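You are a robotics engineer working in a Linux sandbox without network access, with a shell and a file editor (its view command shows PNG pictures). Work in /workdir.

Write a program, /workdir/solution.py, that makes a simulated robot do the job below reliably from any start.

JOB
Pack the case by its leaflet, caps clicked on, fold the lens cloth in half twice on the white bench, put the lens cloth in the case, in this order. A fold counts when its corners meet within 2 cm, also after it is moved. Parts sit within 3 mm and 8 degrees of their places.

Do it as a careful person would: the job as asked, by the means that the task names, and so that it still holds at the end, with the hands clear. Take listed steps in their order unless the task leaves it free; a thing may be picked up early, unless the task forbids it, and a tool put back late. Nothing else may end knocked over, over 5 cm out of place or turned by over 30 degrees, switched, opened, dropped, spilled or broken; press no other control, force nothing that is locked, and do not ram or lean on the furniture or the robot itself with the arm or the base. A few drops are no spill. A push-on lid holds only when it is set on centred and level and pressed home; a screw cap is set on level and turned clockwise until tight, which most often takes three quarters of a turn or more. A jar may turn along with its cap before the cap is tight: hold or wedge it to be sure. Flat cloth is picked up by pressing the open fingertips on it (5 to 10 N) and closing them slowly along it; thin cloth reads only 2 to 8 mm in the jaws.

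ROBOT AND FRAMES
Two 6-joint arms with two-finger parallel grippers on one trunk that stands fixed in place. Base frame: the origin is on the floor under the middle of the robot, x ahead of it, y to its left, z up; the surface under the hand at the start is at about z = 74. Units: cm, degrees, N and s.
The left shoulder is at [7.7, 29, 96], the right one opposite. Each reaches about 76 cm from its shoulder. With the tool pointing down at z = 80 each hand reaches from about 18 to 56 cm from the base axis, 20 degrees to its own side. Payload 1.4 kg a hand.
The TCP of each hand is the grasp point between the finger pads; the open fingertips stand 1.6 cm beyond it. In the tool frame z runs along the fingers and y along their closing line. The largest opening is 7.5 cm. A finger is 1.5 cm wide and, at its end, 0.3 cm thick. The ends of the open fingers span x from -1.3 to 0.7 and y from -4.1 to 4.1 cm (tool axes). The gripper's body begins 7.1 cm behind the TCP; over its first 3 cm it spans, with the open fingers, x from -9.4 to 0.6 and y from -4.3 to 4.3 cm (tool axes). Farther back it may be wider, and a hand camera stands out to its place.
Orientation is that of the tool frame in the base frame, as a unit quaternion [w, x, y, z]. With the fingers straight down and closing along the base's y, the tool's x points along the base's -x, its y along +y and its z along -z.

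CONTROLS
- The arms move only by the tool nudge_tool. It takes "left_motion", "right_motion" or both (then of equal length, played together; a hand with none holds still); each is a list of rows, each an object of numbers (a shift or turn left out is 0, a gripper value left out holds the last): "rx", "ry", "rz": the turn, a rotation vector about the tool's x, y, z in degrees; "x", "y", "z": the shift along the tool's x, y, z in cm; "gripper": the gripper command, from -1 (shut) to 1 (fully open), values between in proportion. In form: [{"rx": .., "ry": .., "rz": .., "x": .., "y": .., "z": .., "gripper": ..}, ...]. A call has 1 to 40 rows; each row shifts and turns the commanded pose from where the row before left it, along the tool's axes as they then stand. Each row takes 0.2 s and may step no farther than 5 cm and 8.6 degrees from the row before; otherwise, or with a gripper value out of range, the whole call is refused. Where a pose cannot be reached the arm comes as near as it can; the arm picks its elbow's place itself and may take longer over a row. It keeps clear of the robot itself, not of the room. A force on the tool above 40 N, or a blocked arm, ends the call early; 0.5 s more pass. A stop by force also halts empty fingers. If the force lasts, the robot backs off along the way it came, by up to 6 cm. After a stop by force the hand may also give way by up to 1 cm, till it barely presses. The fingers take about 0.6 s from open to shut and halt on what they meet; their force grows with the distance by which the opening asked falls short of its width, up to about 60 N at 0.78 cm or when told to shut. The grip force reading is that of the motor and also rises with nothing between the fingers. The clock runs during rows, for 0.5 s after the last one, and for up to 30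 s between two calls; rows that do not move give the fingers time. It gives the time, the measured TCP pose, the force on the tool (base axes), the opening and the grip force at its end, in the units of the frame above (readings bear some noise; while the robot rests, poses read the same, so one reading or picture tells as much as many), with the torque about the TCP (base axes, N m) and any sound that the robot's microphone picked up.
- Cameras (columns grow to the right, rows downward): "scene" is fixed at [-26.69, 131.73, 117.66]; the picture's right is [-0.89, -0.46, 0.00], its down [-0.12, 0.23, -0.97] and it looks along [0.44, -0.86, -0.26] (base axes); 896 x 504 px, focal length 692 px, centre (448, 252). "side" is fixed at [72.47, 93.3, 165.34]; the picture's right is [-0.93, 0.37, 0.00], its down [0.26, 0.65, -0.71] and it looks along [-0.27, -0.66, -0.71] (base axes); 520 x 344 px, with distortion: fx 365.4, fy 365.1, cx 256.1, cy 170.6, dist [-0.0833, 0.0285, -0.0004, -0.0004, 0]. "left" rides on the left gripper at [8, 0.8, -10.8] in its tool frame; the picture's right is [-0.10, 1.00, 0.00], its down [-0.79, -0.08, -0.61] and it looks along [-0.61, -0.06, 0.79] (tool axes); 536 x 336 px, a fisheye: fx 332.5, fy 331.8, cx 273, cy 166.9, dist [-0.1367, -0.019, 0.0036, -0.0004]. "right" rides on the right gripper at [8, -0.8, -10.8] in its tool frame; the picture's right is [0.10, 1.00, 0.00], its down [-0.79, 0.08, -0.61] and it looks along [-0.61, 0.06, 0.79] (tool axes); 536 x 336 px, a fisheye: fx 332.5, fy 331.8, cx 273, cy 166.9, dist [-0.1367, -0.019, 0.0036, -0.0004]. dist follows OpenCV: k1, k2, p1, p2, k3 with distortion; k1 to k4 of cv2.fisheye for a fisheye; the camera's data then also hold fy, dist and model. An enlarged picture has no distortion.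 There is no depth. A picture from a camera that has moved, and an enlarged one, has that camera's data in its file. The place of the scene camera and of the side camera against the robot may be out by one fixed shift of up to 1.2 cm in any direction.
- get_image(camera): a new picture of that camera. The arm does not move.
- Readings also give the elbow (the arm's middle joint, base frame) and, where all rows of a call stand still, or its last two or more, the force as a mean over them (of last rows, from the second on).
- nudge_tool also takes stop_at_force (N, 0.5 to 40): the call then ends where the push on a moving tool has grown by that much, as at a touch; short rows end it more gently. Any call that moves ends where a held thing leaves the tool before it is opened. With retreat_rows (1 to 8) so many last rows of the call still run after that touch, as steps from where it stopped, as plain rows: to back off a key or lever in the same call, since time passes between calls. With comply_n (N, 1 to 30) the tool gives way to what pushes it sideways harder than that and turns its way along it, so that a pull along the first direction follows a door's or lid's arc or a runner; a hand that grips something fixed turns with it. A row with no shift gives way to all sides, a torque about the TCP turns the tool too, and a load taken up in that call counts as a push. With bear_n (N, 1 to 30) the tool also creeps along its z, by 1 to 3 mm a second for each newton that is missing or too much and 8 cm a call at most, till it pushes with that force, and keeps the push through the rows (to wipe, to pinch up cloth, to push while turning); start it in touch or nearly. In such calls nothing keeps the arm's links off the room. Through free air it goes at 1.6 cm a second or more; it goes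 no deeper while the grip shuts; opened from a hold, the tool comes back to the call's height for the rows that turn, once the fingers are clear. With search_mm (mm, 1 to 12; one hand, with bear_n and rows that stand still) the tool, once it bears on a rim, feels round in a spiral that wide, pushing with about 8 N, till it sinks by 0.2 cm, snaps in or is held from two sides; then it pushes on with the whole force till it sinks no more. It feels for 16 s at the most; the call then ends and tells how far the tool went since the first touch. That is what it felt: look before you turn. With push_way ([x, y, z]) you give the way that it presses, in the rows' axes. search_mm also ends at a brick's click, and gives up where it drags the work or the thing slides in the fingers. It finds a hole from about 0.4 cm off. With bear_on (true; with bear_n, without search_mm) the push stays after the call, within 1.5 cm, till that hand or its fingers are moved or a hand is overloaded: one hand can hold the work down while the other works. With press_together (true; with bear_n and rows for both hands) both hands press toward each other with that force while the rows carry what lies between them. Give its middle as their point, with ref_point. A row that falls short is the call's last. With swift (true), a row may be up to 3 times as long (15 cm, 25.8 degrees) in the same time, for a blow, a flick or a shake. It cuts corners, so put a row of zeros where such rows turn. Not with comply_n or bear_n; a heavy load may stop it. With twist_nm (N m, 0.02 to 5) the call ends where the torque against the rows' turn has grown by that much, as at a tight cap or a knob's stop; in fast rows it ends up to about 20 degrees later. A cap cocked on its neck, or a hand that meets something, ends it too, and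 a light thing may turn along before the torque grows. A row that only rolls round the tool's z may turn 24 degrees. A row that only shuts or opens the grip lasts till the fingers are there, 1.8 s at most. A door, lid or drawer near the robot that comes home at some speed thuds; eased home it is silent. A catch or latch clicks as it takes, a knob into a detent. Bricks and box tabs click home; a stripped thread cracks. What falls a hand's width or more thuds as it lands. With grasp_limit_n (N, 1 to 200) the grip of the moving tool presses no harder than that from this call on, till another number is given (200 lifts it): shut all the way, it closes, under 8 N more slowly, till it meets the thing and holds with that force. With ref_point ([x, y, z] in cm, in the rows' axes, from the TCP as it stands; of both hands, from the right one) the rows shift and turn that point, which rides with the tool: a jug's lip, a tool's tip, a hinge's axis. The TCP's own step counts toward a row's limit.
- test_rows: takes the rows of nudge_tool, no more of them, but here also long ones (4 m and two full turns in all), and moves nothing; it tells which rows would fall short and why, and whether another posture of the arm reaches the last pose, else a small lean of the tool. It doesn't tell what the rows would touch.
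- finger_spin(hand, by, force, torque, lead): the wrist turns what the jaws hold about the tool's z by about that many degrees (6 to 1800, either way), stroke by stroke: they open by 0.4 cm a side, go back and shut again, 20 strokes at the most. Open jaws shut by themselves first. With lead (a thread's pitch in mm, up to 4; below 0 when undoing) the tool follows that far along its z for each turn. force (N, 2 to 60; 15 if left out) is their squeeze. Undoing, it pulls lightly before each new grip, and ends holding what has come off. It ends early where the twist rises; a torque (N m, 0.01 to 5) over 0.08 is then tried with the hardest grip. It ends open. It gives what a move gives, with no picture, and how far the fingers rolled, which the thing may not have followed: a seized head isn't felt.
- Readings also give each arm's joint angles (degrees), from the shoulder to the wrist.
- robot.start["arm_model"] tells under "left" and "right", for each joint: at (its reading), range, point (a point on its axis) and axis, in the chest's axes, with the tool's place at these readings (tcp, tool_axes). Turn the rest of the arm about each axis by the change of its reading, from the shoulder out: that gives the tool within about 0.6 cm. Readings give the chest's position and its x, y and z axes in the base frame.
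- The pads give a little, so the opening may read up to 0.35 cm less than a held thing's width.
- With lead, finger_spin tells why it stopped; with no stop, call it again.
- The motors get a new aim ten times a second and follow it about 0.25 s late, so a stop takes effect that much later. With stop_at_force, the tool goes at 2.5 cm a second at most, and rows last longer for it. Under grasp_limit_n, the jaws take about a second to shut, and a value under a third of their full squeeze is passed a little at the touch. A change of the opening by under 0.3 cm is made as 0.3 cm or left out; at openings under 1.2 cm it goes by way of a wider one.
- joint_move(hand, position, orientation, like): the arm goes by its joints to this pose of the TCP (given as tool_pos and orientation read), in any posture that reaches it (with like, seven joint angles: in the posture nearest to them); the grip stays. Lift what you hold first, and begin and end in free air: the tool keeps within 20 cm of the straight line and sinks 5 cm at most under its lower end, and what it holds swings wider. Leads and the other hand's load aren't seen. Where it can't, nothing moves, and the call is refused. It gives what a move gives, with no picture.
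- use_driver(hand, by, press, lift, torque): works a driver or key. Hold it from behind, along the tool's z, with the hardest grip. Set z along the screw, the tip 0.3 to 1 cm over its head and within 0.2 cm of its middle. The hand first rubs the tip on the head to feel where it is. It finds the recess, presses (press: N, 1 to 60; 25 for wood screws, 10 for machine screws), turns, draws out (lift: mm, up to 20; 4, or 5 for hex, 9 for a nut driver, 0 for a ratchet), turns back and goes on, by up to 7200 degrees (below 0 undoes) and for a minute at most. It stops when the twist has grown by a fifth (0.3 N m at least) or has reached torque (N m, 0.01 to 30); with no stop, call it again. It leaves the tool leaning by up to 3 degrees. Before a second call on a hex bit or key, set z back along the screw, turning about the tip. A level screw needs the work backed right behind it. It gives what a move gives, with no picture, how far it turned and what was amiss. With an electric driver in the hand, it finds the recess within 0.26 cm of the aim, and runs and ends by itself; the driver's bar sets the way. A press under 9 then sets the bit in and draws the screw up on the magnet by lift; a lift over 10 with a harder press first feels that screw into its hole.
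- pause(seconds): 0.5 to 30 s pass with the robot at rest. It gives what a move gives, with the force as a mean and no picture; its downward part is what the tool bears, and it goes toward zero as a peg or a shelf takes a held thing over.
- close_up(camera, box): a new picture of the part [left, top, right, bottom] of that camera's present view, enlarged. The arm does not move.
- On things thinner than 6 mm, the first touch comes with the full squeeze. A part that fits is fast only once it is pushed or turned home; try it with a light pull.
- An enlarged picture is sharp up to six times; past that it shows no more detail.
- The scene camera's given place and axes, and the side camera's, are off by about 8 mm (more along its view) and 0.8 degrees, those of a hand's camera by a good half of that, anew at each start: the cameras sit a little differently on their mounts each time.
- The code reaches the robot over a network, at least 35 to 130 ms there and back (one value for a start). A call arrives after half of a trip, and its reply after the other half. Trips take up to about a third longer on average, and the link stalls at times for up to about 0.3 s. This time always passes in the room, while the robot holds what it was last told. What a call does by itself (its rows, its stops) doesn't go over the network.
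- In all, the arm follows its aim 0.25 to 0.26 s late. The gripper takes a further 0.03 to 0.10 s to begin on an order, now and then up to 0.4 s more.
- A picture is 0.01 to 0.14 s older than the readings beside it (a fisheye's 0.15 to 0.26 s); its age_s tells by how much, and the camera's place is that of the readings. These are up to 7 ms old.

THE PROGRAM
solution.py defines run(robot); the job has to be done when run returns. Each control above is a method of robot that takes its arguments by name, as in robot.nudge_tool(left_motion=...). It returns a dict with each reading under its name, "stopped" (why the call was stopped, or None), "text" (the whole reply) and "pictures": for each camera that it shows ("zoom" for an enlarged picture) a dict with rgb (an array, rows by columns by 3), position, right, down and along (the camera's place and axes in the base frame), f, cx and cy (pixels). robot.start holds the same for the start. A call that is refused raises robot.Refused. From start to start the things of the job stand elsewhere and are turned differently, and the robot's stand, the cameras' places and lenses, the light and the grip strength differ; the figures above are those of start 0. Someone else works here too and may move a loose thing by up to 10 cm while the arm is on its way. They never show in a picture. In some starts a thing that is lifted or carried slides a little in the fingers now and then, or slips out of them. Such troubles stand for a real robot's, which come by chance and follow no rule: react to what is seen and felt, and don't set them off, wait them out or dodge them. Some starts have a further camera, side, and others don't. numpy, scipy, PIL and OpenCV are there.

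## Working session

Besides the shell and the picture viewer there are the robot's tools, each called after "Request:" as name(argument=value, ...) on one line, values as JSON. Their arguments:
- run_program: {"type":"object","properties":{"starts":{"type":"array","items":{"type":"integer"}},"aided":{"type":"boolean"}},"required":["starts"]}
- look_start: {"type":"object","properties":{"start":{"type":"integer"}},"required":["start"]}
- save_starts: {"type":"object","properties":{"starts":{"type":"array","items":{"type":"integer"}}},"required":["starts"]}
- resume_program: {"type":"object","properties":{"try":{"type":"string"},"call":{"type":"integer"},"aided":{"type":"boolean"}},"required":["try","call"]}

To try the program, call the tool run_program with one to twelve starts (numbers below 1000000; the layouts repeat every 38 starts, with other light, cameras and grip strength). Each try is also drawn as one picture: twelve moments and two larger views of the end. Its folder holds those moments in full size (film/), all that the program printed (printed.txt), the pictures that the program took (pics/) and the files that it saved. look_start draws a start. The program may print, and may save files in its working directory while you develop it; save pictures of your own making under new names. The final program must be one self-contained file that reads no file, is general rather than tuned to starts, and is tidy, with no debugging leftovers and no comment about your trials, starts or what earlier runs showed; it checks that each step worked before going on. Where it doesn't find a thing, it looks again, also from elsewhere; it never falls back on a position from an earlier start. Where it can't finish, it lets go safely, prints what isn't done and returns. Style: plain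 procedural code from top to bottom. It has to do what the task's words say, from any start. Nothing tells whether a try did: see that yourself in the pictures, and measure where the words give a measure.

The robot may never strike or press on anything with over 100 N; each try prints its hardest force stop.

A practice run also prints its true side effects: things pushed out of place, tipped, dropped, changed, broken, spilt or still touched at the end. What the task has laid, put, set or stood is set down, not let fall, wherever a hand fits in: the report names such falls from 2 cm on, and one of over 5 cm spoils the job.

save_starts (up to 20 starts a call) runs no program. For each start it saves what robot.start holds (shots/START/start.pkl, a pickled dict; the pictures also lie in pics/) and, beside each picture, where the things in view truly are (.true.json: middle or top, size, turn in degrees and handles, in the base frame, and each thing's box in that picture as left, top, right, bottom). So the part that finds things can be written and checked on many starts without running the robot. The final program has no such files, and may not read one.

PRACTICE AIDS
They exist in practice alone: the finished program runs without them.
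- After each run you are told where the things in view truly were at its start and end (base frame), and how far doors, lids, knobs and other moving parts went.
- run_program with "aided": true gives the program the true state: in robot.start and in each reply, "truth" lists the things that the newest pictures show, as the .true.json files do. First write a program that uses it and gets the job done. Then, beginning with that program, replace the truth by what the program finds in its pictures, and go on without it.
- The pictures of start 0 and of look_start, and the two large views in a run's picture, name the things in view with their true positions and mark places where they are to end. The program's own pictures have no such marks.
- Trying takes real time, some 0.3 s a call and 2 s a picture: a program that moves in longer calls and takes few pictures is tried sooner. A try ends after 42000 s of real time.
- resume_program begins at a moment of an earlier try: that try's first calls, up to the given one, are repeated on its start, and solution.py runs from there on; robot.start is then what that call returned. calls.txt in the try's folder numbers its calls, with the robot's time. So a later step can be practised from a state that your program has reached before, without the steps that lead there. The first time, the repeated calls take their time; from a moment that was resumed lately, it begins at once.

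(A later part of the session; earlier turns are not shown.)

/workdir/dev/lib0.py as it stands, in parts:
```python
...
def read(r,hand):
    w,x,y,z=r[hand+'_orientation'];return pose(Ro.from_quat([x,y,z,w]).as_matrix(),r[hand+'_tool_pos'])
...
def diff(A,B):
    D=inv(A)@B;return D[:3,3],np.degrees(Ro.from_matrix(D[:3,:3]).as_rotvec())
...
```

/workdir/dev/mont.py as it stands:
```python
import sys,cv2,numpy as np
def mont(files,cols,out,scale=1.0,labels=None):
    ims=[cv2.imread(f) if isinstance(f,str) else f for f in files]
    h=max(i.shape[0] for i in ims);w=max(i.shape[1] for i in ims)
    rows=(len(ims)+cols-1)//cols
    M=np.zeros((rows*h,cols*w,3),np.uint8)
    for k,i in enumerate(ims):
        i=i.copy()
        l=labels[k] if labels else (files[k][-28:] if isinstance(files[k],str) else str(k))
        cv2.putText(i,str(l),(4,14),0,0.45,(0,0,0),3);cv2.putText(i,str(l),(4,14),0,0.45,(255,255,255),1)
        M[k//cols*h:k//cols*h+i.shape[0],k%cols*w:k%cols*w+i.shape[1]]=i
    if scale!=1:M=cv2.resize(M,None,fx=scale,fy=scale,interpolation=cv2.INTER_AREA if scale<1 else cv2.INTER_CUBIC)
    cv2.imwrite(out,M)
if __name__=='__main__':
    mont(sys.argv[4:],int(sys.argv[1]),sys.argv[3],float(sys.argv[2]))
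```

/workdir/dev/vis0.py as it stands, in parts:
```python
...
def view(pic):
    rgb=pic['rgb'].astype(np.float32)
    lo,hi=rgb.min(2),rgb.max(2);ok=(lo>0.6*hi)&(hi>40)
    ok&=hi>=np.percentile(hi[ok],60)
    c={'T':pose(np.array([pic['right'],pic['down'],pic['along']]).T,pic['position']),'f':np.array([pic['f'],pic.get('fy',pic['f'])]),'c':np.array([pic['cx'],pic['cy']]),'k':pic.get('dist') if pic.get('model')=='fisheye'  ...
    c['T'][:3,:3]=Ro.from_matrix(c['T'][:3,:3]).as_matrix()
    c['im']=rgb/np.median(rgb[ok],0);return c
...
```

View /workdir/v/a.png

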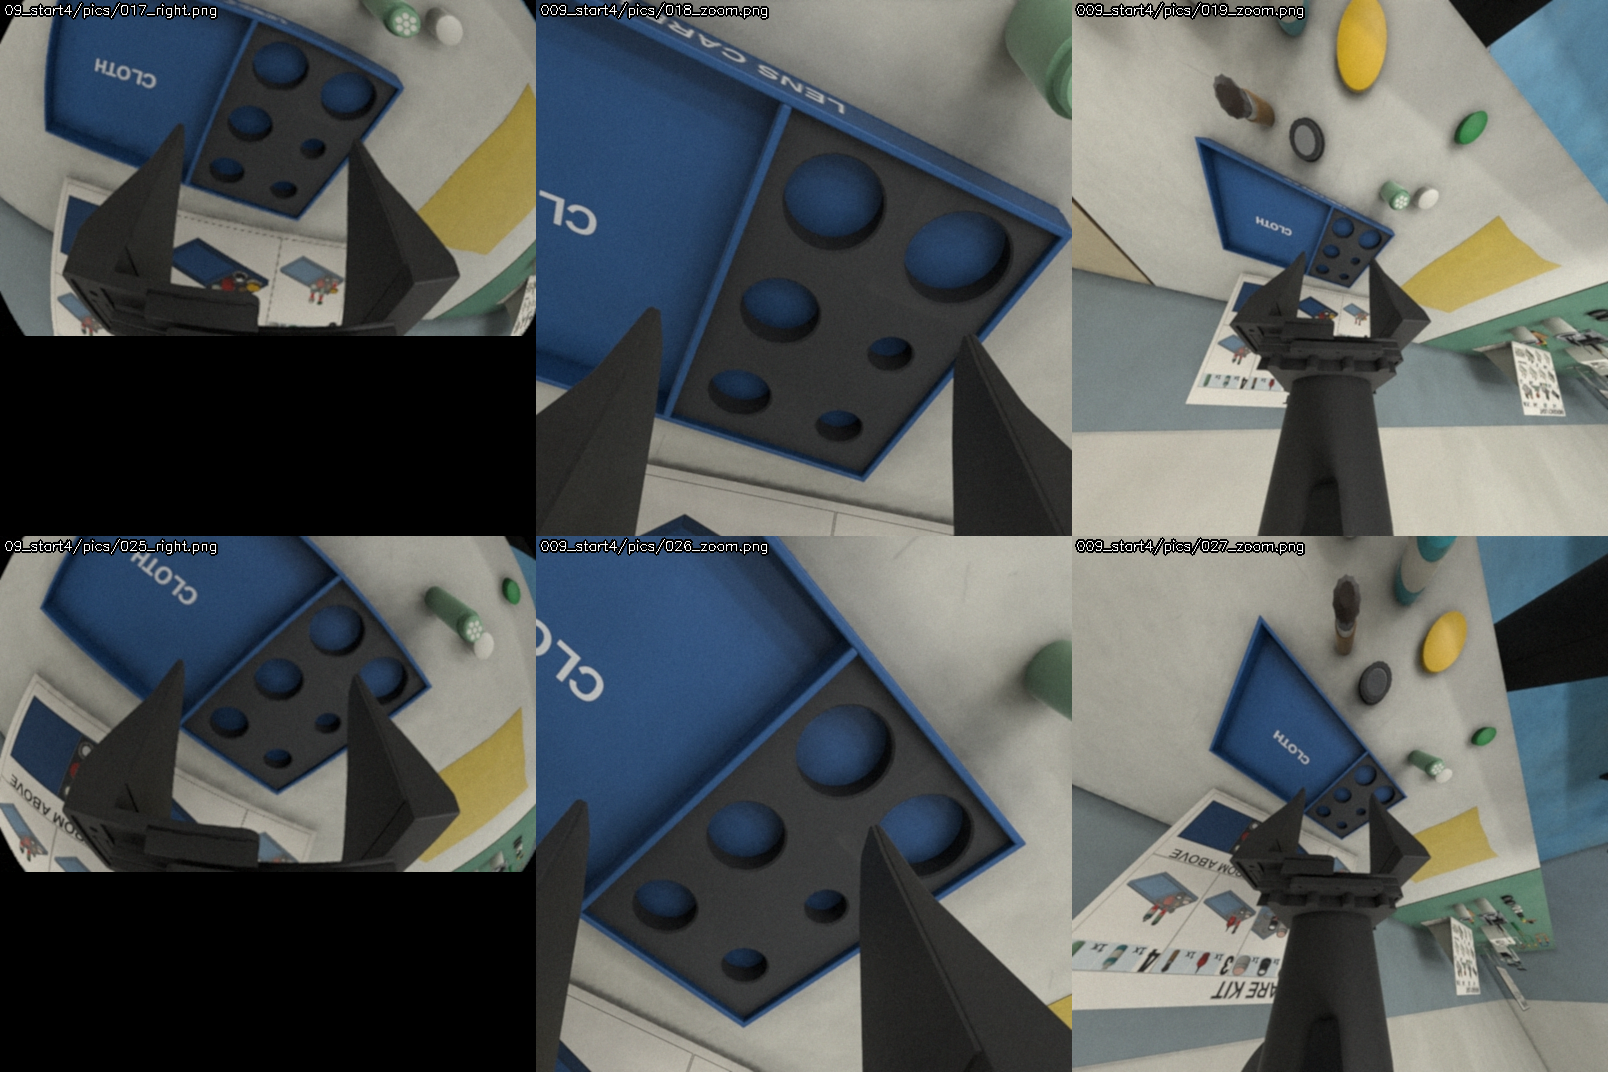

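```bash
cd /workdir/dev; cat > p1.py <<'E'
"""Packs the lens care kit by its leaflet, folds the lens cloth twice and lays it in the case.

Lengths are in cm and angles in degrees. Poses are 4 x 4 matrices in the base frame.
"""
import cv2
import numpy as np
from scipy.spatial import ConvexHull
from scipy.spatial.transform import Rotation

BENCH = 74.0
SIDE = {'left': 1.0, 'right': -1.0}
LIMITS = np.array([[-148, 173], [-88, 118], [2, 175], [-88, 88], [2, 178], [-118, 118]], float)
UPPER_ARM, FOREARM, ELBOW_BEND = 26.4, np.hypot(24.5, 6.0), np.arctan2(24.5, 6.0)
FULL_OPEN = 7.5

# Colours are relative to the white of the bench.
COLOUR = {
    'bench': (1, 1, 1), 'blue': (.24, .45, .74), 'foam': (.33, .33, .34), 'black': (.24, .24, .25),
    'glass': (.6, .6, .62), 'silver': (.8, .8, .82), 'pink': (1.15, .88, .85), 'tan': (.72, .48, .24),
    'bristle': (.36, .29, .25), 'red': (.8, .18, .19), 'mint': (.62, .9, .66), 'white': (1.12, 1.12, 1.12),
    'teal': (.2, .7, .75), 'green': (.22, .68, .33), 'yellow': (1.15, .86, .17), 'cloth': (1.05, .9, .42)}

# Outline of each round part from its foot up: (height, radius, colour of the band that ends here).
PROFILE = {
    'loupe': [(0, 2.1, ''), (1.4, 2.1, 'black'), (1.4, 1.8, 'black'), (3.6, 1.8, 'black'), (3.6, 1.3, 'black'),
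              (3.2, 1.3, 'black'), (3.2, 0, 'glass')],
    'tin': [(0, 2.3, ''), (2.4, 2.3, 'silver'), (2.4, 2.03, 'silver'), (3.2, 2.03, 'silver'),
            (3.2, 1.78, 'silver'), (3.2, 0, 'pink')],
    'blower': [(0, 1.88, ''), (1.6, 1.88, 'red'), (2.6, 2.25, 'red'), (4.3, 2.25, 'red'), (6.2, .75, 'red'),
               (6.2, .58, 'red'), (9.2, .28, 'black'), (9.2, 0, 'black')],
    'brush': [(0, 1.1, ''), (4.2, 1.1, 'tan'), (4.2, .95, 'tan'), (5.2, .95, 'silver'), (6.8, 1.15, 'bristle'),
              (7.6, .5, 'bristle'), (7.6, 0, 'bristle')],
    'cleaner': [(0, 1.68, ''), (1.7, 1.68, 'teal'), (4.7, 1.68, 'white'), (5.7, 1.68, 'teal'), (6.0, 1.3, 'teal'),
                (6.0, 1.1, 'teal'), (7.0, 1.1, 'white'), (7.0, .6, 'white'), (8.2, .6, 'white'), (8.2, 0, 'white')],
    'swab tube': [(0, 1.28, ''), (5.9, 1.28, 'mint'), (5.9, 1.03, 'mint'), (6.8, 1.03, 'mint'), (6.8, .8, 'mint'),
                  (6.8, 0, 'white')],
    'tin cap': [(0, 2.4, ''), (1.2, 2.4, 'yellow'), (1.2, 0, 'yellow')],
    'swab cap': [(0, 1.39, ''), (1.4, 1.39, 'green'), (1.4, 0, 'green')],
    'cleaner cap': [(0, 1.44, ''), (2.6, 1.44, 'white'), (2.6, 0, 'white')]}
SHAPE = {name: np.array([p[:2] for p in outline], float) for name, outline in PROFILE.items()}

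# The case, in its own frame: the origin is under its middle and the pockets lie toward +y.
CASE_HALF, CASE_RIM, FOAM_TOP, CASE_FLOOR = np.array([9.7, 16.1]), 2.4, 1.9, .4
FOAM_MIDDLE, FOAM_HALF = np.array([0, 9.5]), np.array([9.3, 6.2])
BAY_MIDDLE, BAY_HALF = np.array([0, -6.4]), np.array([9.3, 9.3])
POCKET = {'loupe': (-6.2, 6.4, 2.19), 'tin': (-6.2, 12.6, 2.39), 'blower': (0, 6.4, 1.99),
          'brush': (0, 12.6, 1.19), 'cleaner': (6.2, 6.4, 1.79), 'swab tube': (6.2, 12.6, 1.39)}

W = {}      # the robot, its latest readings and all that is known about the scene


class Trouble(Exception):
    """A step could not be done."""


# ---------------------------------------------------------------- geometry and arm model

def rot(v):
    return cv2.Rodrigues(np.radians(np.asarray(v, float)))[0]


def pose(R, p):
    T = np.eye(4)
    T[:3, :3], T[:3, 3] = R, p
    return T


def shift(x=0.0, y=0.0, z=0.0):
    return pose(np.eye(3), [x, y, z])


def twist(v):
    """The pose of a six-vector: shift, then rotation vector."""
    return pose(rot(v[3:]), v[:3])


def inv(T):
    return pose(T[:3, :3].T, -T[:3, :3].T @ T[:3, 3])


def between(A, B):
    """The six-vector that leads from pose A to pose B, in A's axes."""
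    D = inv(A) @ B
    return np.r_[D[:3, 3], Rotation.from_matrix(D[:3, :3]).as_rotvec(degrees=True)]


def apply(T, points):
    return np.asarray(points, float) @ T[:3, :3].T + T[:3, 3]


def norm(v):
    return np.linalg.norm(v, axis=-1)


def unit(v):
    return v / (norm(v)[..., None] + 1e-12)


def tool(p, yaw=0.0, pitch=0.0):
    """Fingers down at p, leaning forward by pitch and turned about the vertical by yaw."""
    return pose(rot([0, 0, yaw]) @ rot([0, 180 - pitch, 0]), p)


def chain(hand, q):
    """The tool's pose, and a point and the direction of each joint axis, at joint angles q."""
    s = SIDE[hand]
    points = np.array([[6, 30 * s, 92], [8, 30 * s, 96], [8, 30 * s, 122.4], [32.5, 30 * s, 128.4],
                       [39.9, 30 * s, 128.4], [43.4, 30 * s, 128.4]])
    axes = np.array([[0, 0, -s], [0, 1, 0], [0, 1, 0], [0, 1, 0], [0, 0, s], [-s, 0, 0]])
    T, moved_points, moved_axes = np.eye(4), [], []
    for p, a, angle in zip(points, axes, q - np.array([0, 0, 90, 0, 90, 0])):
        moved_points.append(apply(T, p))
        moved_axes.append(T[:3, :3] @ a)
        R = rot(a * angle)
        T = T @ pose(R, p - R @ p)
    return T @ tool([56.53, 30 * s, 124.0], 0, 90), np.array(moved_points), np.array(moved_axes)


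def forward(hand, q):
    return chain(hand, q)[0]


def joints_for(hand, T):
    """Joint angles for one pose or an array of poses; nan where the arm is too short."""
    s = SIDE[hand]
    x, z, p = T[..., :3, 0], T[..., :3, 2], T[..., :3, 3]
    wrist = p - 16.63 * z - 4.4 * x - [6, 30 * s, 96]
    azimuth = np.arctan2(wrist[..., 1], wrist[..., 0])
    c, n = np.cos(azimuth), np.sin(azimuth)
    z_out, z_side = z[..., 0] * c + z[..., 1] * n, z[..., 1] * c - z[..., 0] * n
    x_out, x_side = x[..., 0] * c + x[..., 1] * n, x[..., 1] * c - x[..., 0] * n
    dip = np.arctan2(-z[..., 2], z_out)
    dip = np.where(dip < -np.pi / 2, dip + 2 * np.pi, dip)
    swing = np.arcsin(np.clip(z_side, -1, 1))
    r = np.hypot(wrist[..., 0], wrist[..., 1]) - 2 - 7.4 * np.cos(dip)
    h = wrist[..., 2] + 7.4 * np.sin(dip)
    k = (r * r + h * h - UPPER_ARM ** 2 - FOREARM ** 2) / (2 * UPPER_ARM * FOREARM)
    bend = np.arccos(np.where(abs(k) <= 1, k, np.nan))
    shoulder = np.arctan2(r, h) - np.arctan2(FOREARM * np.sin(bend), UPPER_ARM + FOREARM * np.cos(bend))
    elbow = bend - ELBOW_BEND
    roll = np.arctan2(np.cos(swing) * x_side - np.sin(swing) * (x_out * np.cos(dip) - x[..., 2] * np.sin(dip)),
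                      -x_out * np.sin(dip) - x[..., 2] * np.cos(dip))
    return np.degrees(np.stack([-s * azimuth, shoulder, elbow + np.pi / 2, dip - shoulder - elbow,
                                np.pi / 2 + s * swing, -s * roll], -1))


def joint_room(hand, T):
    """How many degrees the nearest joint stays from its limit or the elbow from straight."""
    q = joints_for(hand, T) - W['offset'][hand]
    room = np.minimum(np.minimum(q - LIMITS[:, 0], LIMITS[:, 1] - q).min(-1), (q[..., 2] - 14) / 2)
    return np.nan_to_num(room, nan=-99)


def jacobian(hand, q, T):
    """Shift and turn of the frame T, in its own axes, for one degree of each joint."""
    _, points, axes = chain(hand, q)
    return np.vstack([(np.radians(np.cross(axes, T[:3, 3] - points)) @ T[:3, :3]).T, (axes @ T[:3, :3]).T])


def read_pose(hand):
    w, x, y, z = W['reply'][hand + '_orientation']
    return pose(Rotation.from_quat([x, y, z, w]).as_matrix(), W['reply'][hand + '_tool_pos'])


def read_joints(hand):
    q = joints_for(hand, read_pose(hand))
    return q if np.isfinite(q).all() else np.delete(W['reply'][hand + '_joint angles'], 2)


def tool_now(hand):
    """Where the tool really is: the reading with the calibrated joint offsets."""
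    return forward(hand, read_joints(hand) + W['offset'][hand])


def opening(hand):
    return W['reply'][hand + '_width']


E
cat > p2.py <<'E'
# ---------------------------------------------------------------- pictures

def make_view(hand, picture, white=None):
    """A hand camera's picture in bench-white units, with its optics and the arm's state."""
    rgb = picture['rgb'].astype(np.float32)
    if white is None:
        top = rgb.max(2)
        pale = (rgb.min(2) > .6 * top) & (top > 40)
        white = np.median(rgb[pale & (top >= np.percentile(top[pale], 60))], 0) if pale.any() else np.full(3, 160.)
    axes = Rotation.from_matrix(np.array([picture['right'], picture['down'], picture['along']]).T).as_matrix()
    view = {'hand': hand, 'image': rgb / np.float32(white), 'white': white, 'q': read_joints(hand),
            'opening': opening(hand), 'given': inv(read_pose(hand)) @ pose(axes, picture['position']),
            'f': np.array([picture['f'], picture.get('fy', picture['f'])]),
            'centre': np.array([picture['cx'], picture['cy']]),
            'dist': picture['dist'] if picture.get('model') == 'fisheye' else None}
    place_view(view)
    return view


def place_view(view):
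    """Sets the view's tool and camera pose by the present calibration."""
    view['tool'] = forward(view['hand'], view['q'] + W['offset'][view['hand']])
    view['camera'] = view['tool'] @ W['mount'][view['hand']] @ view['given']


def lens(view, angle):
    if view['dist'] is None:
        return np.tan(np.minimum(angle, 1.45))
    k, t = view['dist'], np.minimum(angle, 1.2)
    t2 = t * t
    return t * (1 + t2 * (k[0] + t2 * (k[1] + t2 * (k[2] + t2 * k[3]))))


def project(view, points):
    v = apply(inv(view['camera']), points)
    r = np.hypot(v[..., 0], v[..., 1]) + 1e-9
    return view['centre'] + view['f'] * v[..., :2] * (lens(view, np.arctan2(r, v[..., 2])) / r)[..., None]


def rays(view, pixels):
    n = (pixels - view['centre']) / view['f']
    table = np.linspace(0, 1.2, 600)
    angle = np.interp(norm(n), lens(view, table), table)[..., None]
    return np.concatenate([unit(n) * np.sin(angle), np.cos(angle)], -1) @ view['camera'][:3, :3].T


def in_picture(view, pixels):
    h, w = view['image'].shape[:2]
    ok = (pixels[..., 0] > 3) & (pixels[..., 0] < w - 4) & (pixels[..., 1] > 3) & (pixels[..., 1] < h - 4)
    return ok if view['dist'] is None else ok & (norm((pixels - view['centre']) / view['f']) < .83)


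def sample(image, pixels):
    """The image's values at an array of pixels of any shape."""
    flat = pixels.reshape(-1, 2).astype(np.float32)
    grid = np.pad(flat, ((0, 1024 - len(flat) % 1024), (0, 0))).reshape(-1, 1024, 2)
    values = cv2.remap(image, grid[..., 0], grid[..., 1], cv2.INTER_LINEAR, borderMode=cv2.BORDER_REPLICATE)
    return values.reshape((-1,) + image.shape[2:])[:len(flat)].reshape(pixels.shape[:-1] + image.shape[2:])


def likeness(seen, colour, spread=.09):
    """How well seen colours match a colour, from 0 to 1, allowing for shade."""
    colour = np.asarray(colour, np.float32)
    shade = np.clip((seen * colour).sum(-1) / (colour * colour).sum(-1), .5, 1.25)[..., None]
    return np.exp(-.5 * ((seen / shade - colour) ** 2).sum(-1) / spread ** 2 / 2)


# ---------------------------------------------------------------- what the cameras should see

def hit_convex(origin, directions, planes):
    """Distance along each ray to a convex body given by its planes (normal, offset)."""
    slope = directions @ planes[:, :3].T
    t = -(planes[:, :3] @ origin + planes[:, 3]) / np.where(abs(slope) < 1e-9, 1e-9, slope)
    enter, leave = np.where(slope < 0, t, 0).max(-1), np.where(slope >= 0, t, np.inf).min(-1)
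    return np.where(enter < leave, enter, np.inf)


def box_planes(low, high):
    return np.c_[np.vstack([np.eye(3), -np.eye(3)]), np.r_[-np.array(high), low]]


def hit_case(origin, directions):
    """Distance to the case and the colour there, for rays in the case's frame."""
    t = hit_convex(origin, directions, box_planes([*-CASE_HALF, 0], [*CASE_HALF, CASE_RIM]))
    rim, top, floor = (origin[:2] + directions[:, :2] * (z - origin[2]) / (directions[:, 2:] - 1e-9)
                       for z in (CASE_RIM, FOAM_TOP, CASE_FLOOR))
    foam = (abs(rim - FOAM_MIDDLE) < FOAM_HALF).all(1) & (abs(top - FOAM_MIDDLE) < FOAM_HALF).all(1)
    colour = np.where(foam[:, None], COLOUR['foam'], COLOUR['blue'])
    level = np.where(foam, FOAM_TOP, np.nan)
    for x, y, r in POCKET.values():
        inside = foam & (norm(top - [x, y]) < r)
        colour[inside & (norm(floor - [x, y]) < r)] = COLOUR['blue']
        level[inside] = CASE_FLOOR
    return np.where(np.isnan(level), t, (level - origin[2]) / (directions[:, 2] - 1e-9)), colour


def bands(name):
    """Each band of a round part as the line a * radius + b * height = c, with (a, b) pointing out."""
    step = unit(np.diff(SHAPE[name], axis=0))
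    a, b = step[:, 0], -step[:, 1]
    return a, b, a * SHAPE[name][:-1, 1] + b * SHAPE[name][:-1, 0]


def band_colours(name):
    return np.array([COLOUR[p[2]] for p in PROFILE[name][1:]]) * (.72 + .28 * np.maximum(bands(name)[1], 0))[:, None]


def hit_part(name, origin, directions):
    """Distance to a round part and the colour there, for rays in the part's frame."""
    (a, b, c), shape = bands(name), SHAPE[name]
    A, B, C = (directions[:, :2] ** 2).sum(1)[:, None], directions[:, :2] @ origin[:2, None], origin[:2] @ origin[:2]
    u, v = c - b * origin[2], -b * directions[:, 2:]
    square = a * a * (B * B - A * C) - 2 * B * u * v + A * u * u + C * v * v
    t = (u * v - a * a * B - a * np.sqrt(abs(square))) / (a * a * A - v * v + 1e-15)
    at = np.stack([origin[2] + t * directions[:, 2:], np.sqrt(abs(A * t * t + 2 * B * t + C))], -1) - shape[:-1]
    step = np.diff(shape, axis=0)
    along = (at * step).sum(-1) / (step * step).sum(-1)
    on = (square >= 0) & (t > 0) & (along >= 0) & (along <= 1) & (abs(at[..., 1] * a + at[..., 0] * b) < 1e-3)
    t = np.where(on, t, np.inf)
    return t.min(1), band_colours(name)[t.argmin(1)]


def hidden_by_hand(view, directions, distance=np.inf):
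    """Which rays meet the fingers or the palm, taken a little larger than they are, before the distance."""
    if 'hulls' not in view:
        view['hulls'] = [box_planes([-9.5, -7, -12], [1, 7, -6])]
        for s in (1, -1):
            corners = [[x, s * (view['opening'] / 2 + y), z] for z, xs, ys in
                       ((1.8, (.9, -1), (-.1, .5)), (-7.3, (1, -9.6), (-.1, 2.9))) for x in xs for y in ys]
            view['hulls'].append(ConvexHull(corners).equations)
    origin, local = apply(inv(view['tool']), view['camera'][:3, 3]), directions @ view['tool'][:3, :3]
    return np.min([hit_convex(origin, local, planes) for planes in view['hulls']], 0) < distance


def expect(view, pixels, scene):
    """For each pixel the index of the thing seen (-1 bench, -2 unknown) and its colour."""
    directions, origin = rays(view, pixels), view['camera'][:3, 3]
    nearest, index, colour = np.full(len(pixels), np.inf), np.full(len(pixels), -1), np.ones((len(pixels), 3))
    for i, (name, T) in enumerate(scene.items()):
        o, d = apply(inv(T), origin), directions @ T[:3, :3]
        near = np.flatnonzero(norm(np.cross(d, o - [0, 0, 3])) < (20 if name == 'case' else 6.5))
        if len(near):
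            t, c = hit_case(o, d[near]) if name == 'case' else hit_part(name, o, d[near])
            closer = t < nearest[near]
            nearest[near[closer]], index[near[closer]], colour[near[closer]] = t[closer], i, c[closer]
    index[hidden_by_hand(view, directions, nearest) | ~in_picture(view, pixels)] = -2
    return index, colour


def line_points(a, b, spacing):
    """Points along a line, each with its direction."""
    a, b = np.array(a, float), np.array(b, float)
    n = max(1, round(norm(b - a) / spacing))
    return np.c_[a + np.outer((np.arange(n) + .5) / n, b - a), np.tile(unit(b - a), (n, 1))]


def ring_points(x, y, z, r, spacing):
    t = np.linspace(0, 2 * np.pi, max(8, round(2 * np.pi * r / spacing)), endpoint=False)
    return np.c_[x + r * np.cos(t), y + r * np.sin(t), z + 0 * t, -np.sin(t), np.cos(t), 0 * t]


def model_edges(name, eye):
    """Points and directions of all edges that a thing may show to an eye, in the thing's frame."""
    edges = []
    if name == 'case':
        for middle, half, z in ((0, CASE_HALF, CASE_RIM), (0, CASE_HALF, 0), (FOAM_MIDDLE, FOAM_HALF, CASE_RIM),
                                (FOAM_MIDDLE, FOAM_HALF, FOAM_TOP)):
            corners = np.c_[middle + half * np.array([[-1, -1], [1, -1], [1, 1], [-1, 1]]), [z] * 4]
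            edges += [line_points(corners[i - 1], corners[i], .5) for i in range(4)]
        edges += [ring_points(x, y, z, r, .3) for x, y, r in POCKET.values() for z in (FOAM_TOP, CASE_FLOOR)]
        return np.vstack(edges)
    shape = SHAPE[name]
    edges += [ring_points(0, 0, z, r, .15) for z, r in shape if r > 0]
    for low, high, a, b, c in zip(shape[:-1], shape[1:], *bands(name)):
        if a * norm(eye[:2]) > abs(c - b * eye[2]):
            for s in (1, -1):
                t = np.arctan2(eye[1], eye[0]) + s * np.arccos((c - b * eye[2]) / (a * norm(eye[:2])))
                edges.append(line_points(*([r * np.cos(t), r * np.sin(t), z] for z, r in (low, high)), .15))
    return np.vstack(edges)


# ---------------------------------------------------------------- fitting things to pictures

def measure_edges(view, name, scene, reach):
    """Seeks the thing's visible edges within reach (cm) of where they should be.

    Gives each edge point's miss (cm), how that changes with the thing's pose, and whether an edge was seen.
    """
    T, eye = scene[name], view['camera'][:3, 3]
    edges = model_edges(name, apply(inv(T), eye))
    pixels = project(view, apply(T, edges[:, :3]))
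    across = unit(project(view, apply(T, edges[:, :3] + .01 * edges[:, 3:])) - pixels)[:, ::-1] * [1, -1]
    scale = view['f'][0] / norm(apply(T, edges[:, :3]) - eye)
    probes = pixels + np.array([-2.5, -.15, .15, 2.5])[:, None, None] * across
    index, colour = expect(view, probes.reshape(-1, 2), scene)
    index, colour = index.reshape(4, -1), colour.reshape(4, -1, 3)
    keep = ((index > -2).all(0) & (index[1:3] == list(scene).index(name)).any(0) & (norm(colour[1] - colour[2]) > .1)
            & (norm(colour[0] - colour[1]) < .15) & (norm(colour[2] - colour[3]) < .15))
    if not keep.any():
        return np.zeros(0), np.zeros((0, 6)), np.zeros(0, bool)
    points, pixels, across, scale = edges[keep, :3], pixels[keep], across[keep], scale[keep]
    before, after = colour[1, keep, None], colour[2, keep, None]
    span = np.clip(reach * np.median(scale), 2.5, 60)
    s = np.arange(-span - 2.5, span + 2.6, .5)
    strip = sample(view['image'], pixels[:, None] + s[:, None] * across[:, None])
    strip = cv2.GaussianBlur(strip, (5, 1), 1)
    rise = ((strip[:, 7:-3] - strip[:, 3:-7]) * unit(after - before)).sum(-1)
    merit, s = rise, s[5:-5]
    if span > 5:
        wrong = ((strip[:, :-10] - before) ** 2).sum(-1) + ((strip[:, 10:] - after) ** 2).sum(-1)
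        merit = np.minimum(rise, .5 * norm(after - before)) * np.exp(-wrong / .4 - .5 * (s / span) ** 2)
    rows, best = np.arange(len(points)), np.clip(merit.argmax(1), 1, len(s) - 2)
    left, peak, right = rise[rows, best - 1], rise[rows, best], rise[rows, best + 1]
    miss = s[best] + .5 * np.clip(.5 * (left - right) / np.minimum(left - 2 * peak + right, -1e-6), -1, 1)
    change = np.stack([((project(view, apply(T @ twist(d), points)) - pixels) * across).sum(1) / .01
                       for d in .01 * np.eye(6)], 1)
    return miss / scale, change / scale[:, None], peak > .025 + .08 * norm(after - before)[:, 0]


def fit(views, name, guess, spread, reaches):
    """Moves a thing from the guess, within the spread of its six coordinates, till its edges match the views.

    Gives the pose, the share and the number of edge points that match, and the weight matrix of the pose.
    """
    scene, prior = {**W['scene'], name: guess}, np.diag(np.array(spread, float) ** -2)
    for reach in reaches:
        miss, change, seen = (np.concatenate(m) for m in zip(*(measure_edges(v, name, scene, reach) for v in views)))
        noise, drift, step = .02 + .12 * reach, between(guess, scene[name]), np.zeros(6)
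        for power in (1, 1, 1, 2, 2, 2):
            weight = seen / (1 + ((miss - change @ step) / (2 * noise)) ** 2) ** power / noise ** 2 / 8
            information = change.T @ (change * weight[:, None])
            step = np.linalg.solve(information + prior, change.T @ (weight * miss) - prior @ drift)
        scene[name] = scene[name] @ twist(step)
    matched = (seen & (abs(miss - change @ step) < .1)).sum()
    return scene[name], matched / max(len(miss), 1), matched, information


E
cat > off.py <<'E'
import pickle,sys,glob,time
exec(open('/workdir/dev/p1.py').read()+open('/workdir/dev/p2.py').read())
from mont import mont
np.set_printoptions(precision=2,suppress=True,linewidth=180)
NAMES={'polish tin':'tin','eye loupe':'loupe','lens brush':'brush','dust blower':'blower','swab tube':'swab tube','lens cleaner':'cleaner','cleaner cap':'cleaner cap','swab cap':'swab cap','polish cap':'tin cap','blue case':'case'}
def scene_of(tr): return {NAMES[t['name']]:shift(t['centre'][0],t['centre'][1],74) for t in tr if t['name'] in NAMES}
def reset(): W.update(offset={h:np.zeros(6) for h in SIDE},mount={h:np.eye(4) for h in SIDE},scene={})
def show(view,k=2):
    return cv2.resize((np.clip(view['image'][...,::-1],0,1.3)/1.3)*255,None,fx=k,fy=k,interpolation=cv2.INTER_CUBIC).clip(0,255).astype(np.uint8)
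def render(view,scene):
    h,w=view['image'].shape[:2];U=np.mgrid[:h,:w][::-1].reshape(2,-1).T.astype(float)
    i,c=expect(view,U,scene);c[i==-2]=(0,0,0);return i.reshape(h,w),c.reshape(h,w,3).astype(np.float32)
def overlay(view,scene,k=2):
    im=show(view,k)
    for n,T in scene.items():
        E=model_edges(n,apply(inv(T),view['camera'][:3,3]));U=project(view,apply(T,E[:,:3]))
        a=unit(project(view,apply(T,E[:,:3]+.01*E[:,3:]))-U)[:,::-1]*[1,-1]
        i,c=expect(view,np.vstack([U-.15*a,U+.15*a]),scene);c=c.reshape(2,-1,3);i=i.reshape(2,-1)
        for u in U[(norm(c[0]-c[1])>.1)&(i>-2).all(0)]:
            im[int((u[1]+.5)*k),int((u[0]+.5)*k)]=(255,0,255)
    return im
E
cat > t3.py <<'E'
from off import *
O=pickle.load(open('cal.pkl','rb'));ims=[];acc={};V=[]
for f in O:
    D,log,tr=pickle.load(open(f,'rb'));reset();sc=W['scene']=scene_of(tr);out=[]
    for (h,T,r,pic),o in zip(D,O[f]):
        W['reply']=r;v=make_view(h,pic);t0=time.time()
        C,sh,n,H=fit([v],'case',v['camera']@inv(o[4])@sc['case'],[2,2,2,3,3,3],(.5,.3,.15,.15));dt=time.time()-t0
        X=sc['case']@inv(C);v['camera']=X@v['camera'];v['tool']=X@v['tool'];out.append((round(sh,2),n));V.append((v,sc,f,H))
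    print(f,dt,np.array(out).T)
pickle.dump(V,open('/tmp/V.pkl','wb'))
for i in (17,45,89):
    v,sc,f,H=V[i];ims+=[overlay(v,sc),show({'image':render(v,sc)[1]})]
mont(ims,2,'../v/a.png',.85)
E
python3 t3.py
```

```text
../runs/008_start2/d.pkl 0.04122447967529297 [[  0.63   0.63   0.67   0.61   0.64   0.64   0.65   0.65   0.58   0.58   0.6    0.68   0.62   0.63   0.69   0.66   0.69   0.7    0.66   0.71   0.73   0.71   0.67   0.65   0.73
    0.67   0.71   0.68]
 [227.   264.   278.   212.   239.   212.   264.   240.   210.   233.   213.   248.   243.   294.   259.   295.   291.   292.   211.   304.   274.   328.   247.   291.   268.
  305.   292.   328.  ]]
../runs/008_start21/d.pkl 0.039582252502441406 [[  0.66   0.65   0.69   0.55   0.62   0.66   0.59   0.76   0.71   0.61   0.74   0.61   0.61   0.68   0.73   0.63   0.66   0.71   0.68   0.7    0.71   0.72   0.72   0.61   0.69
    0.67   0.63   0.75]
 [245.   260.   260.   174.   219.   230.   210.   333.   251.   230.   308.   239.   206.   238.   324.   249.   251.   265.   274.   304.   290.   243.   272.   242.   258.
  269.   239.   267.  ]]
../runs/008_start3/d.pkl 0.04062628746032715 [[  0.62   0.6    0.62   0.62   0.57   0.64   0.61   0.54   0.63   0.62   0.65   0.59   0.49   0.62   0.58   0.67   0.7    0.59   0.64   0.67   0.66   0.59   0.6    0.7    0.59
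    0.71   0.63   0.62]
 [218.   187.   230.   207.   220.   274.   215.   199.   266.   269.   222.   226.   181.   237.   221.   247.   289.   257.   267.   231.   257.   230.   232.   279.   234.
  253.   242.   263.  ]]
../runs/008_start4/d.pkl 0.039972543716430664 [[  0.64   0.62   0.65   0.58   0.62   0.65   0.61   0.59   0.66   0.61   0.66   0.63   0.59   0.56   0.72   0.68   0.67   0.7    0.73   0.56   0.71   0.62   0.77   0.64   0.67
    0.78   0.76   0.76]
 [246.   254.   275.   195.   231.   220.   235.   240.   230.   241.   324.   259.   204.   234.   286.   258.   289.   270.   298.   222.   263.   236.   279.   271.   239.
  335.   265.   293.  ]]
```

View /workdir/v/a.png

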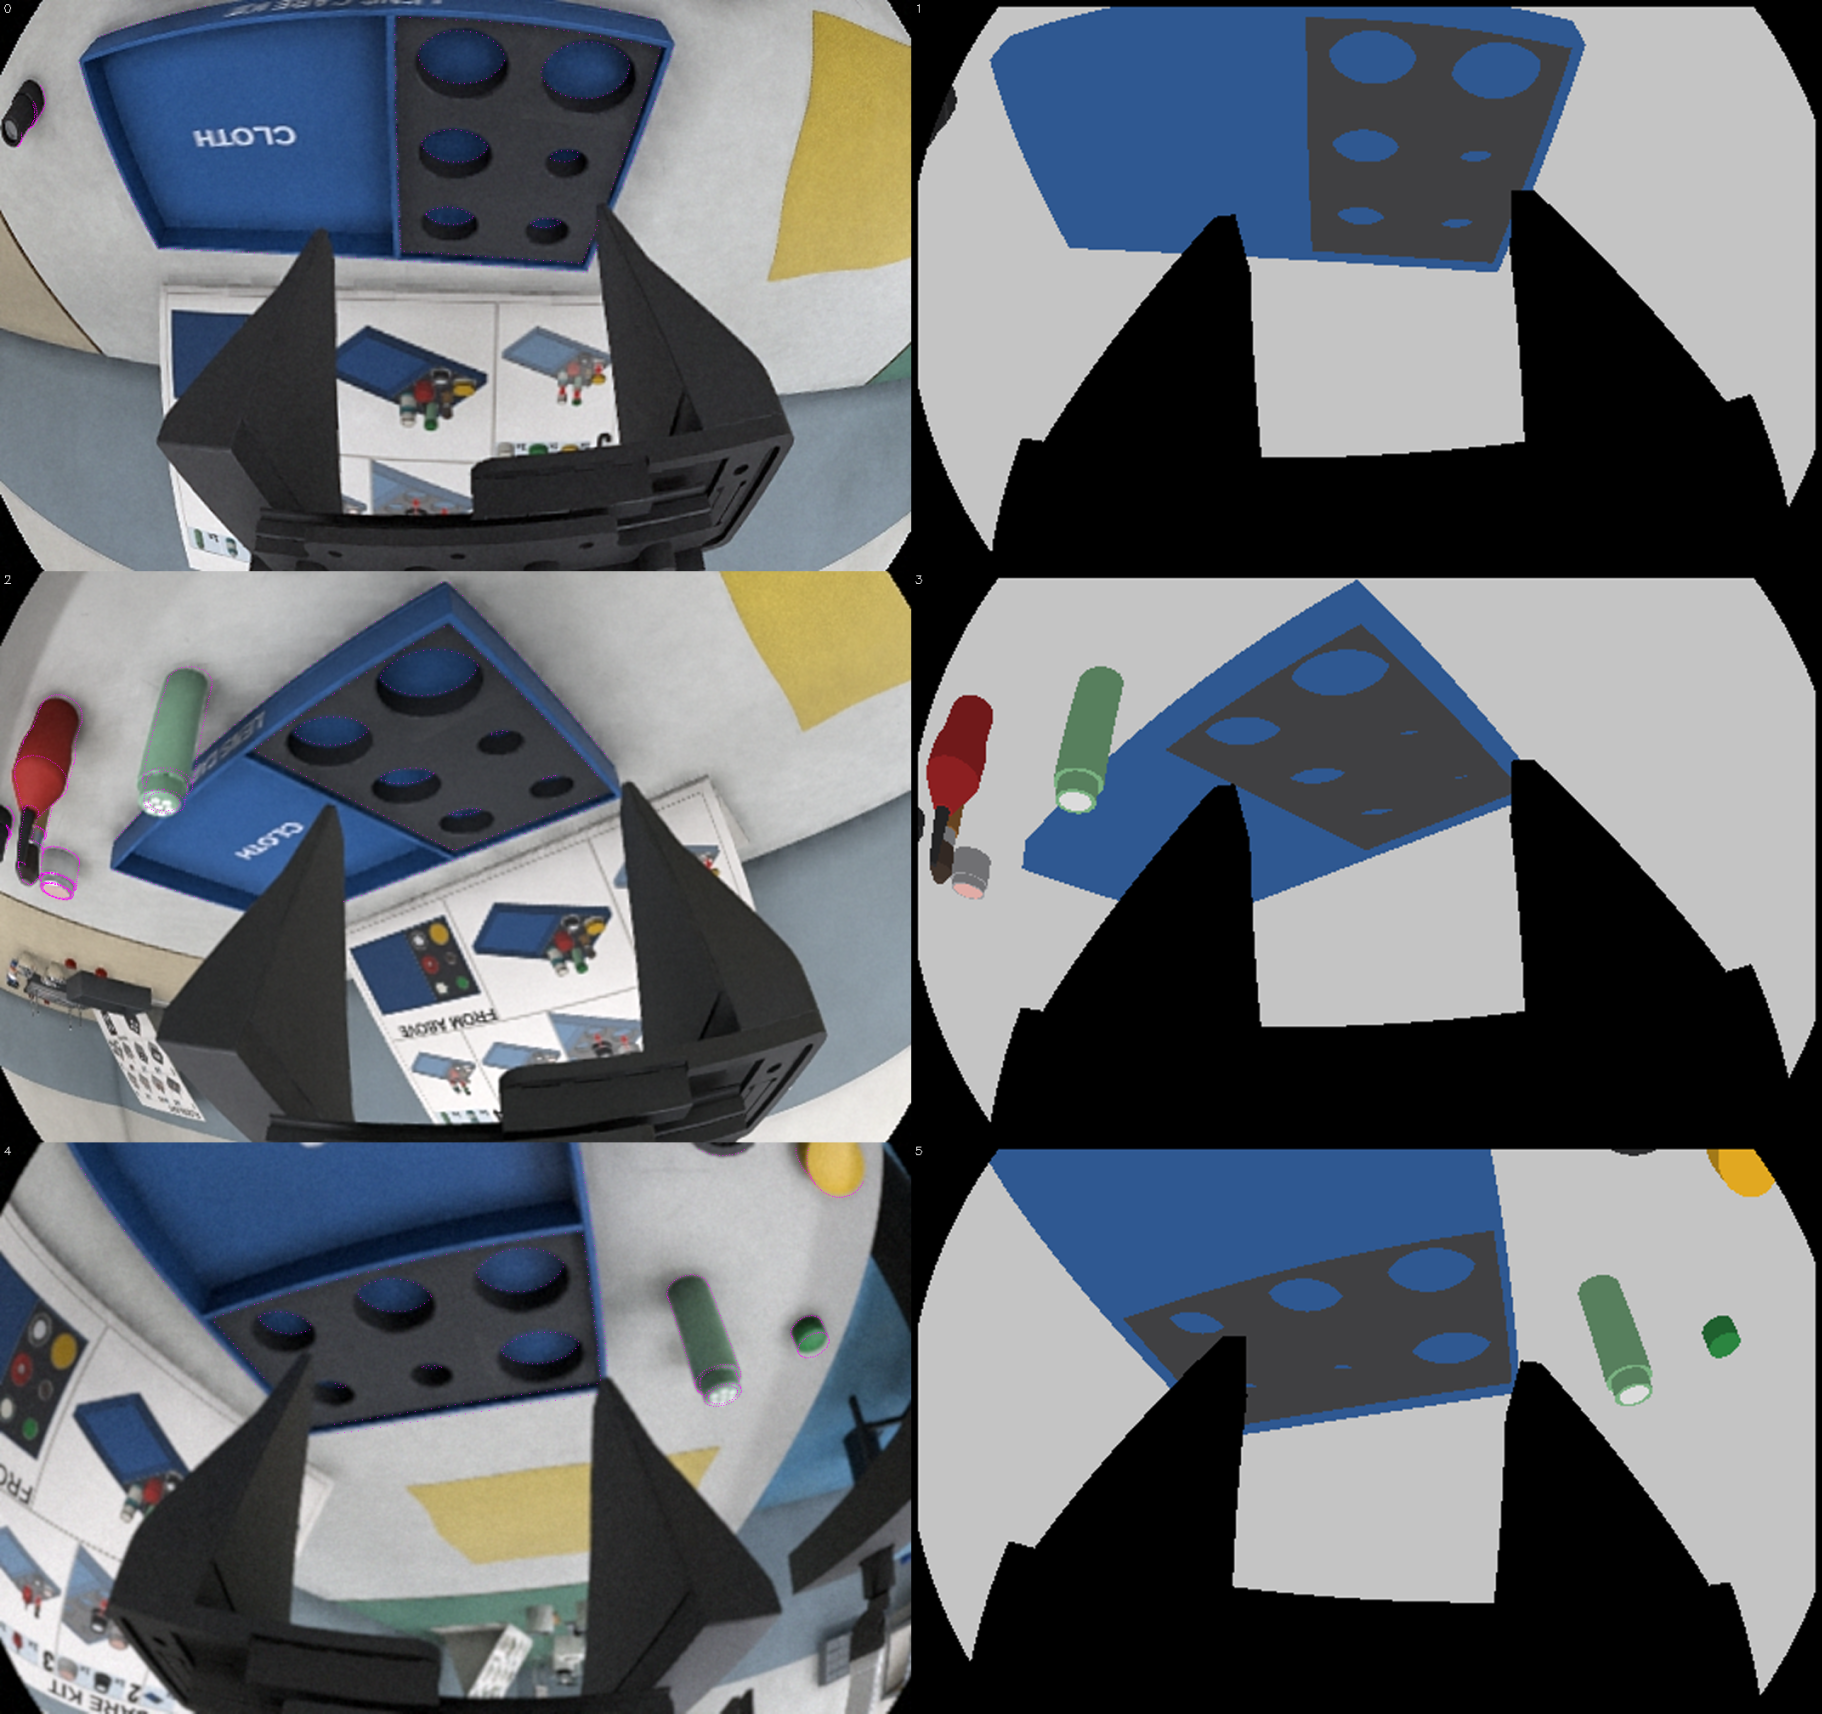

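```bash
cd /workdir/dev; cat > t4.py <<'E'
from off import *
def bare(pic):
    W['reply']={'right_orientation':[0,0,1,0],'right_tool_pos':[30,-20,120],'right_width':7.5,'right_joint angles':[0]*7}
    v=make_view('right',pic);axes=Rotation.from_matrix(np.array([pic['right'],pic['down'],pic['along']]).T).as_matrix()
    v['camera']=pose(axes,pic['position']);return v
reset();ims=[]
for s in (4,):
    D=pickle.load(open(f'../runs/009_start{s}/d.pkl','rb'))
    for k in ('hand0','hand2'):
        t,pic=D[k];v=bare(pic);v['tool']=shift(0,0,300);v['image']*=1.0
        C=shift(*t['centre'][:2],74)
        C,sh,n,H=fit([v],'case',C,[2,2,2,3,3,3],(3,3,2,1,.5,.3,.15,.1,.1));print(sh,n)
        v['image']=v['image']*1.7
        ims.append(overlay(v,{'case':C},3)[100:1500,300:])
cv2.imwrite('../v/a.png',ims[0]);cv2.imwrite('../v/b.png',ims[1])
E
python3 t4.py
```

```text
0.7272727272727273 304
0.6910755148741419 302
```

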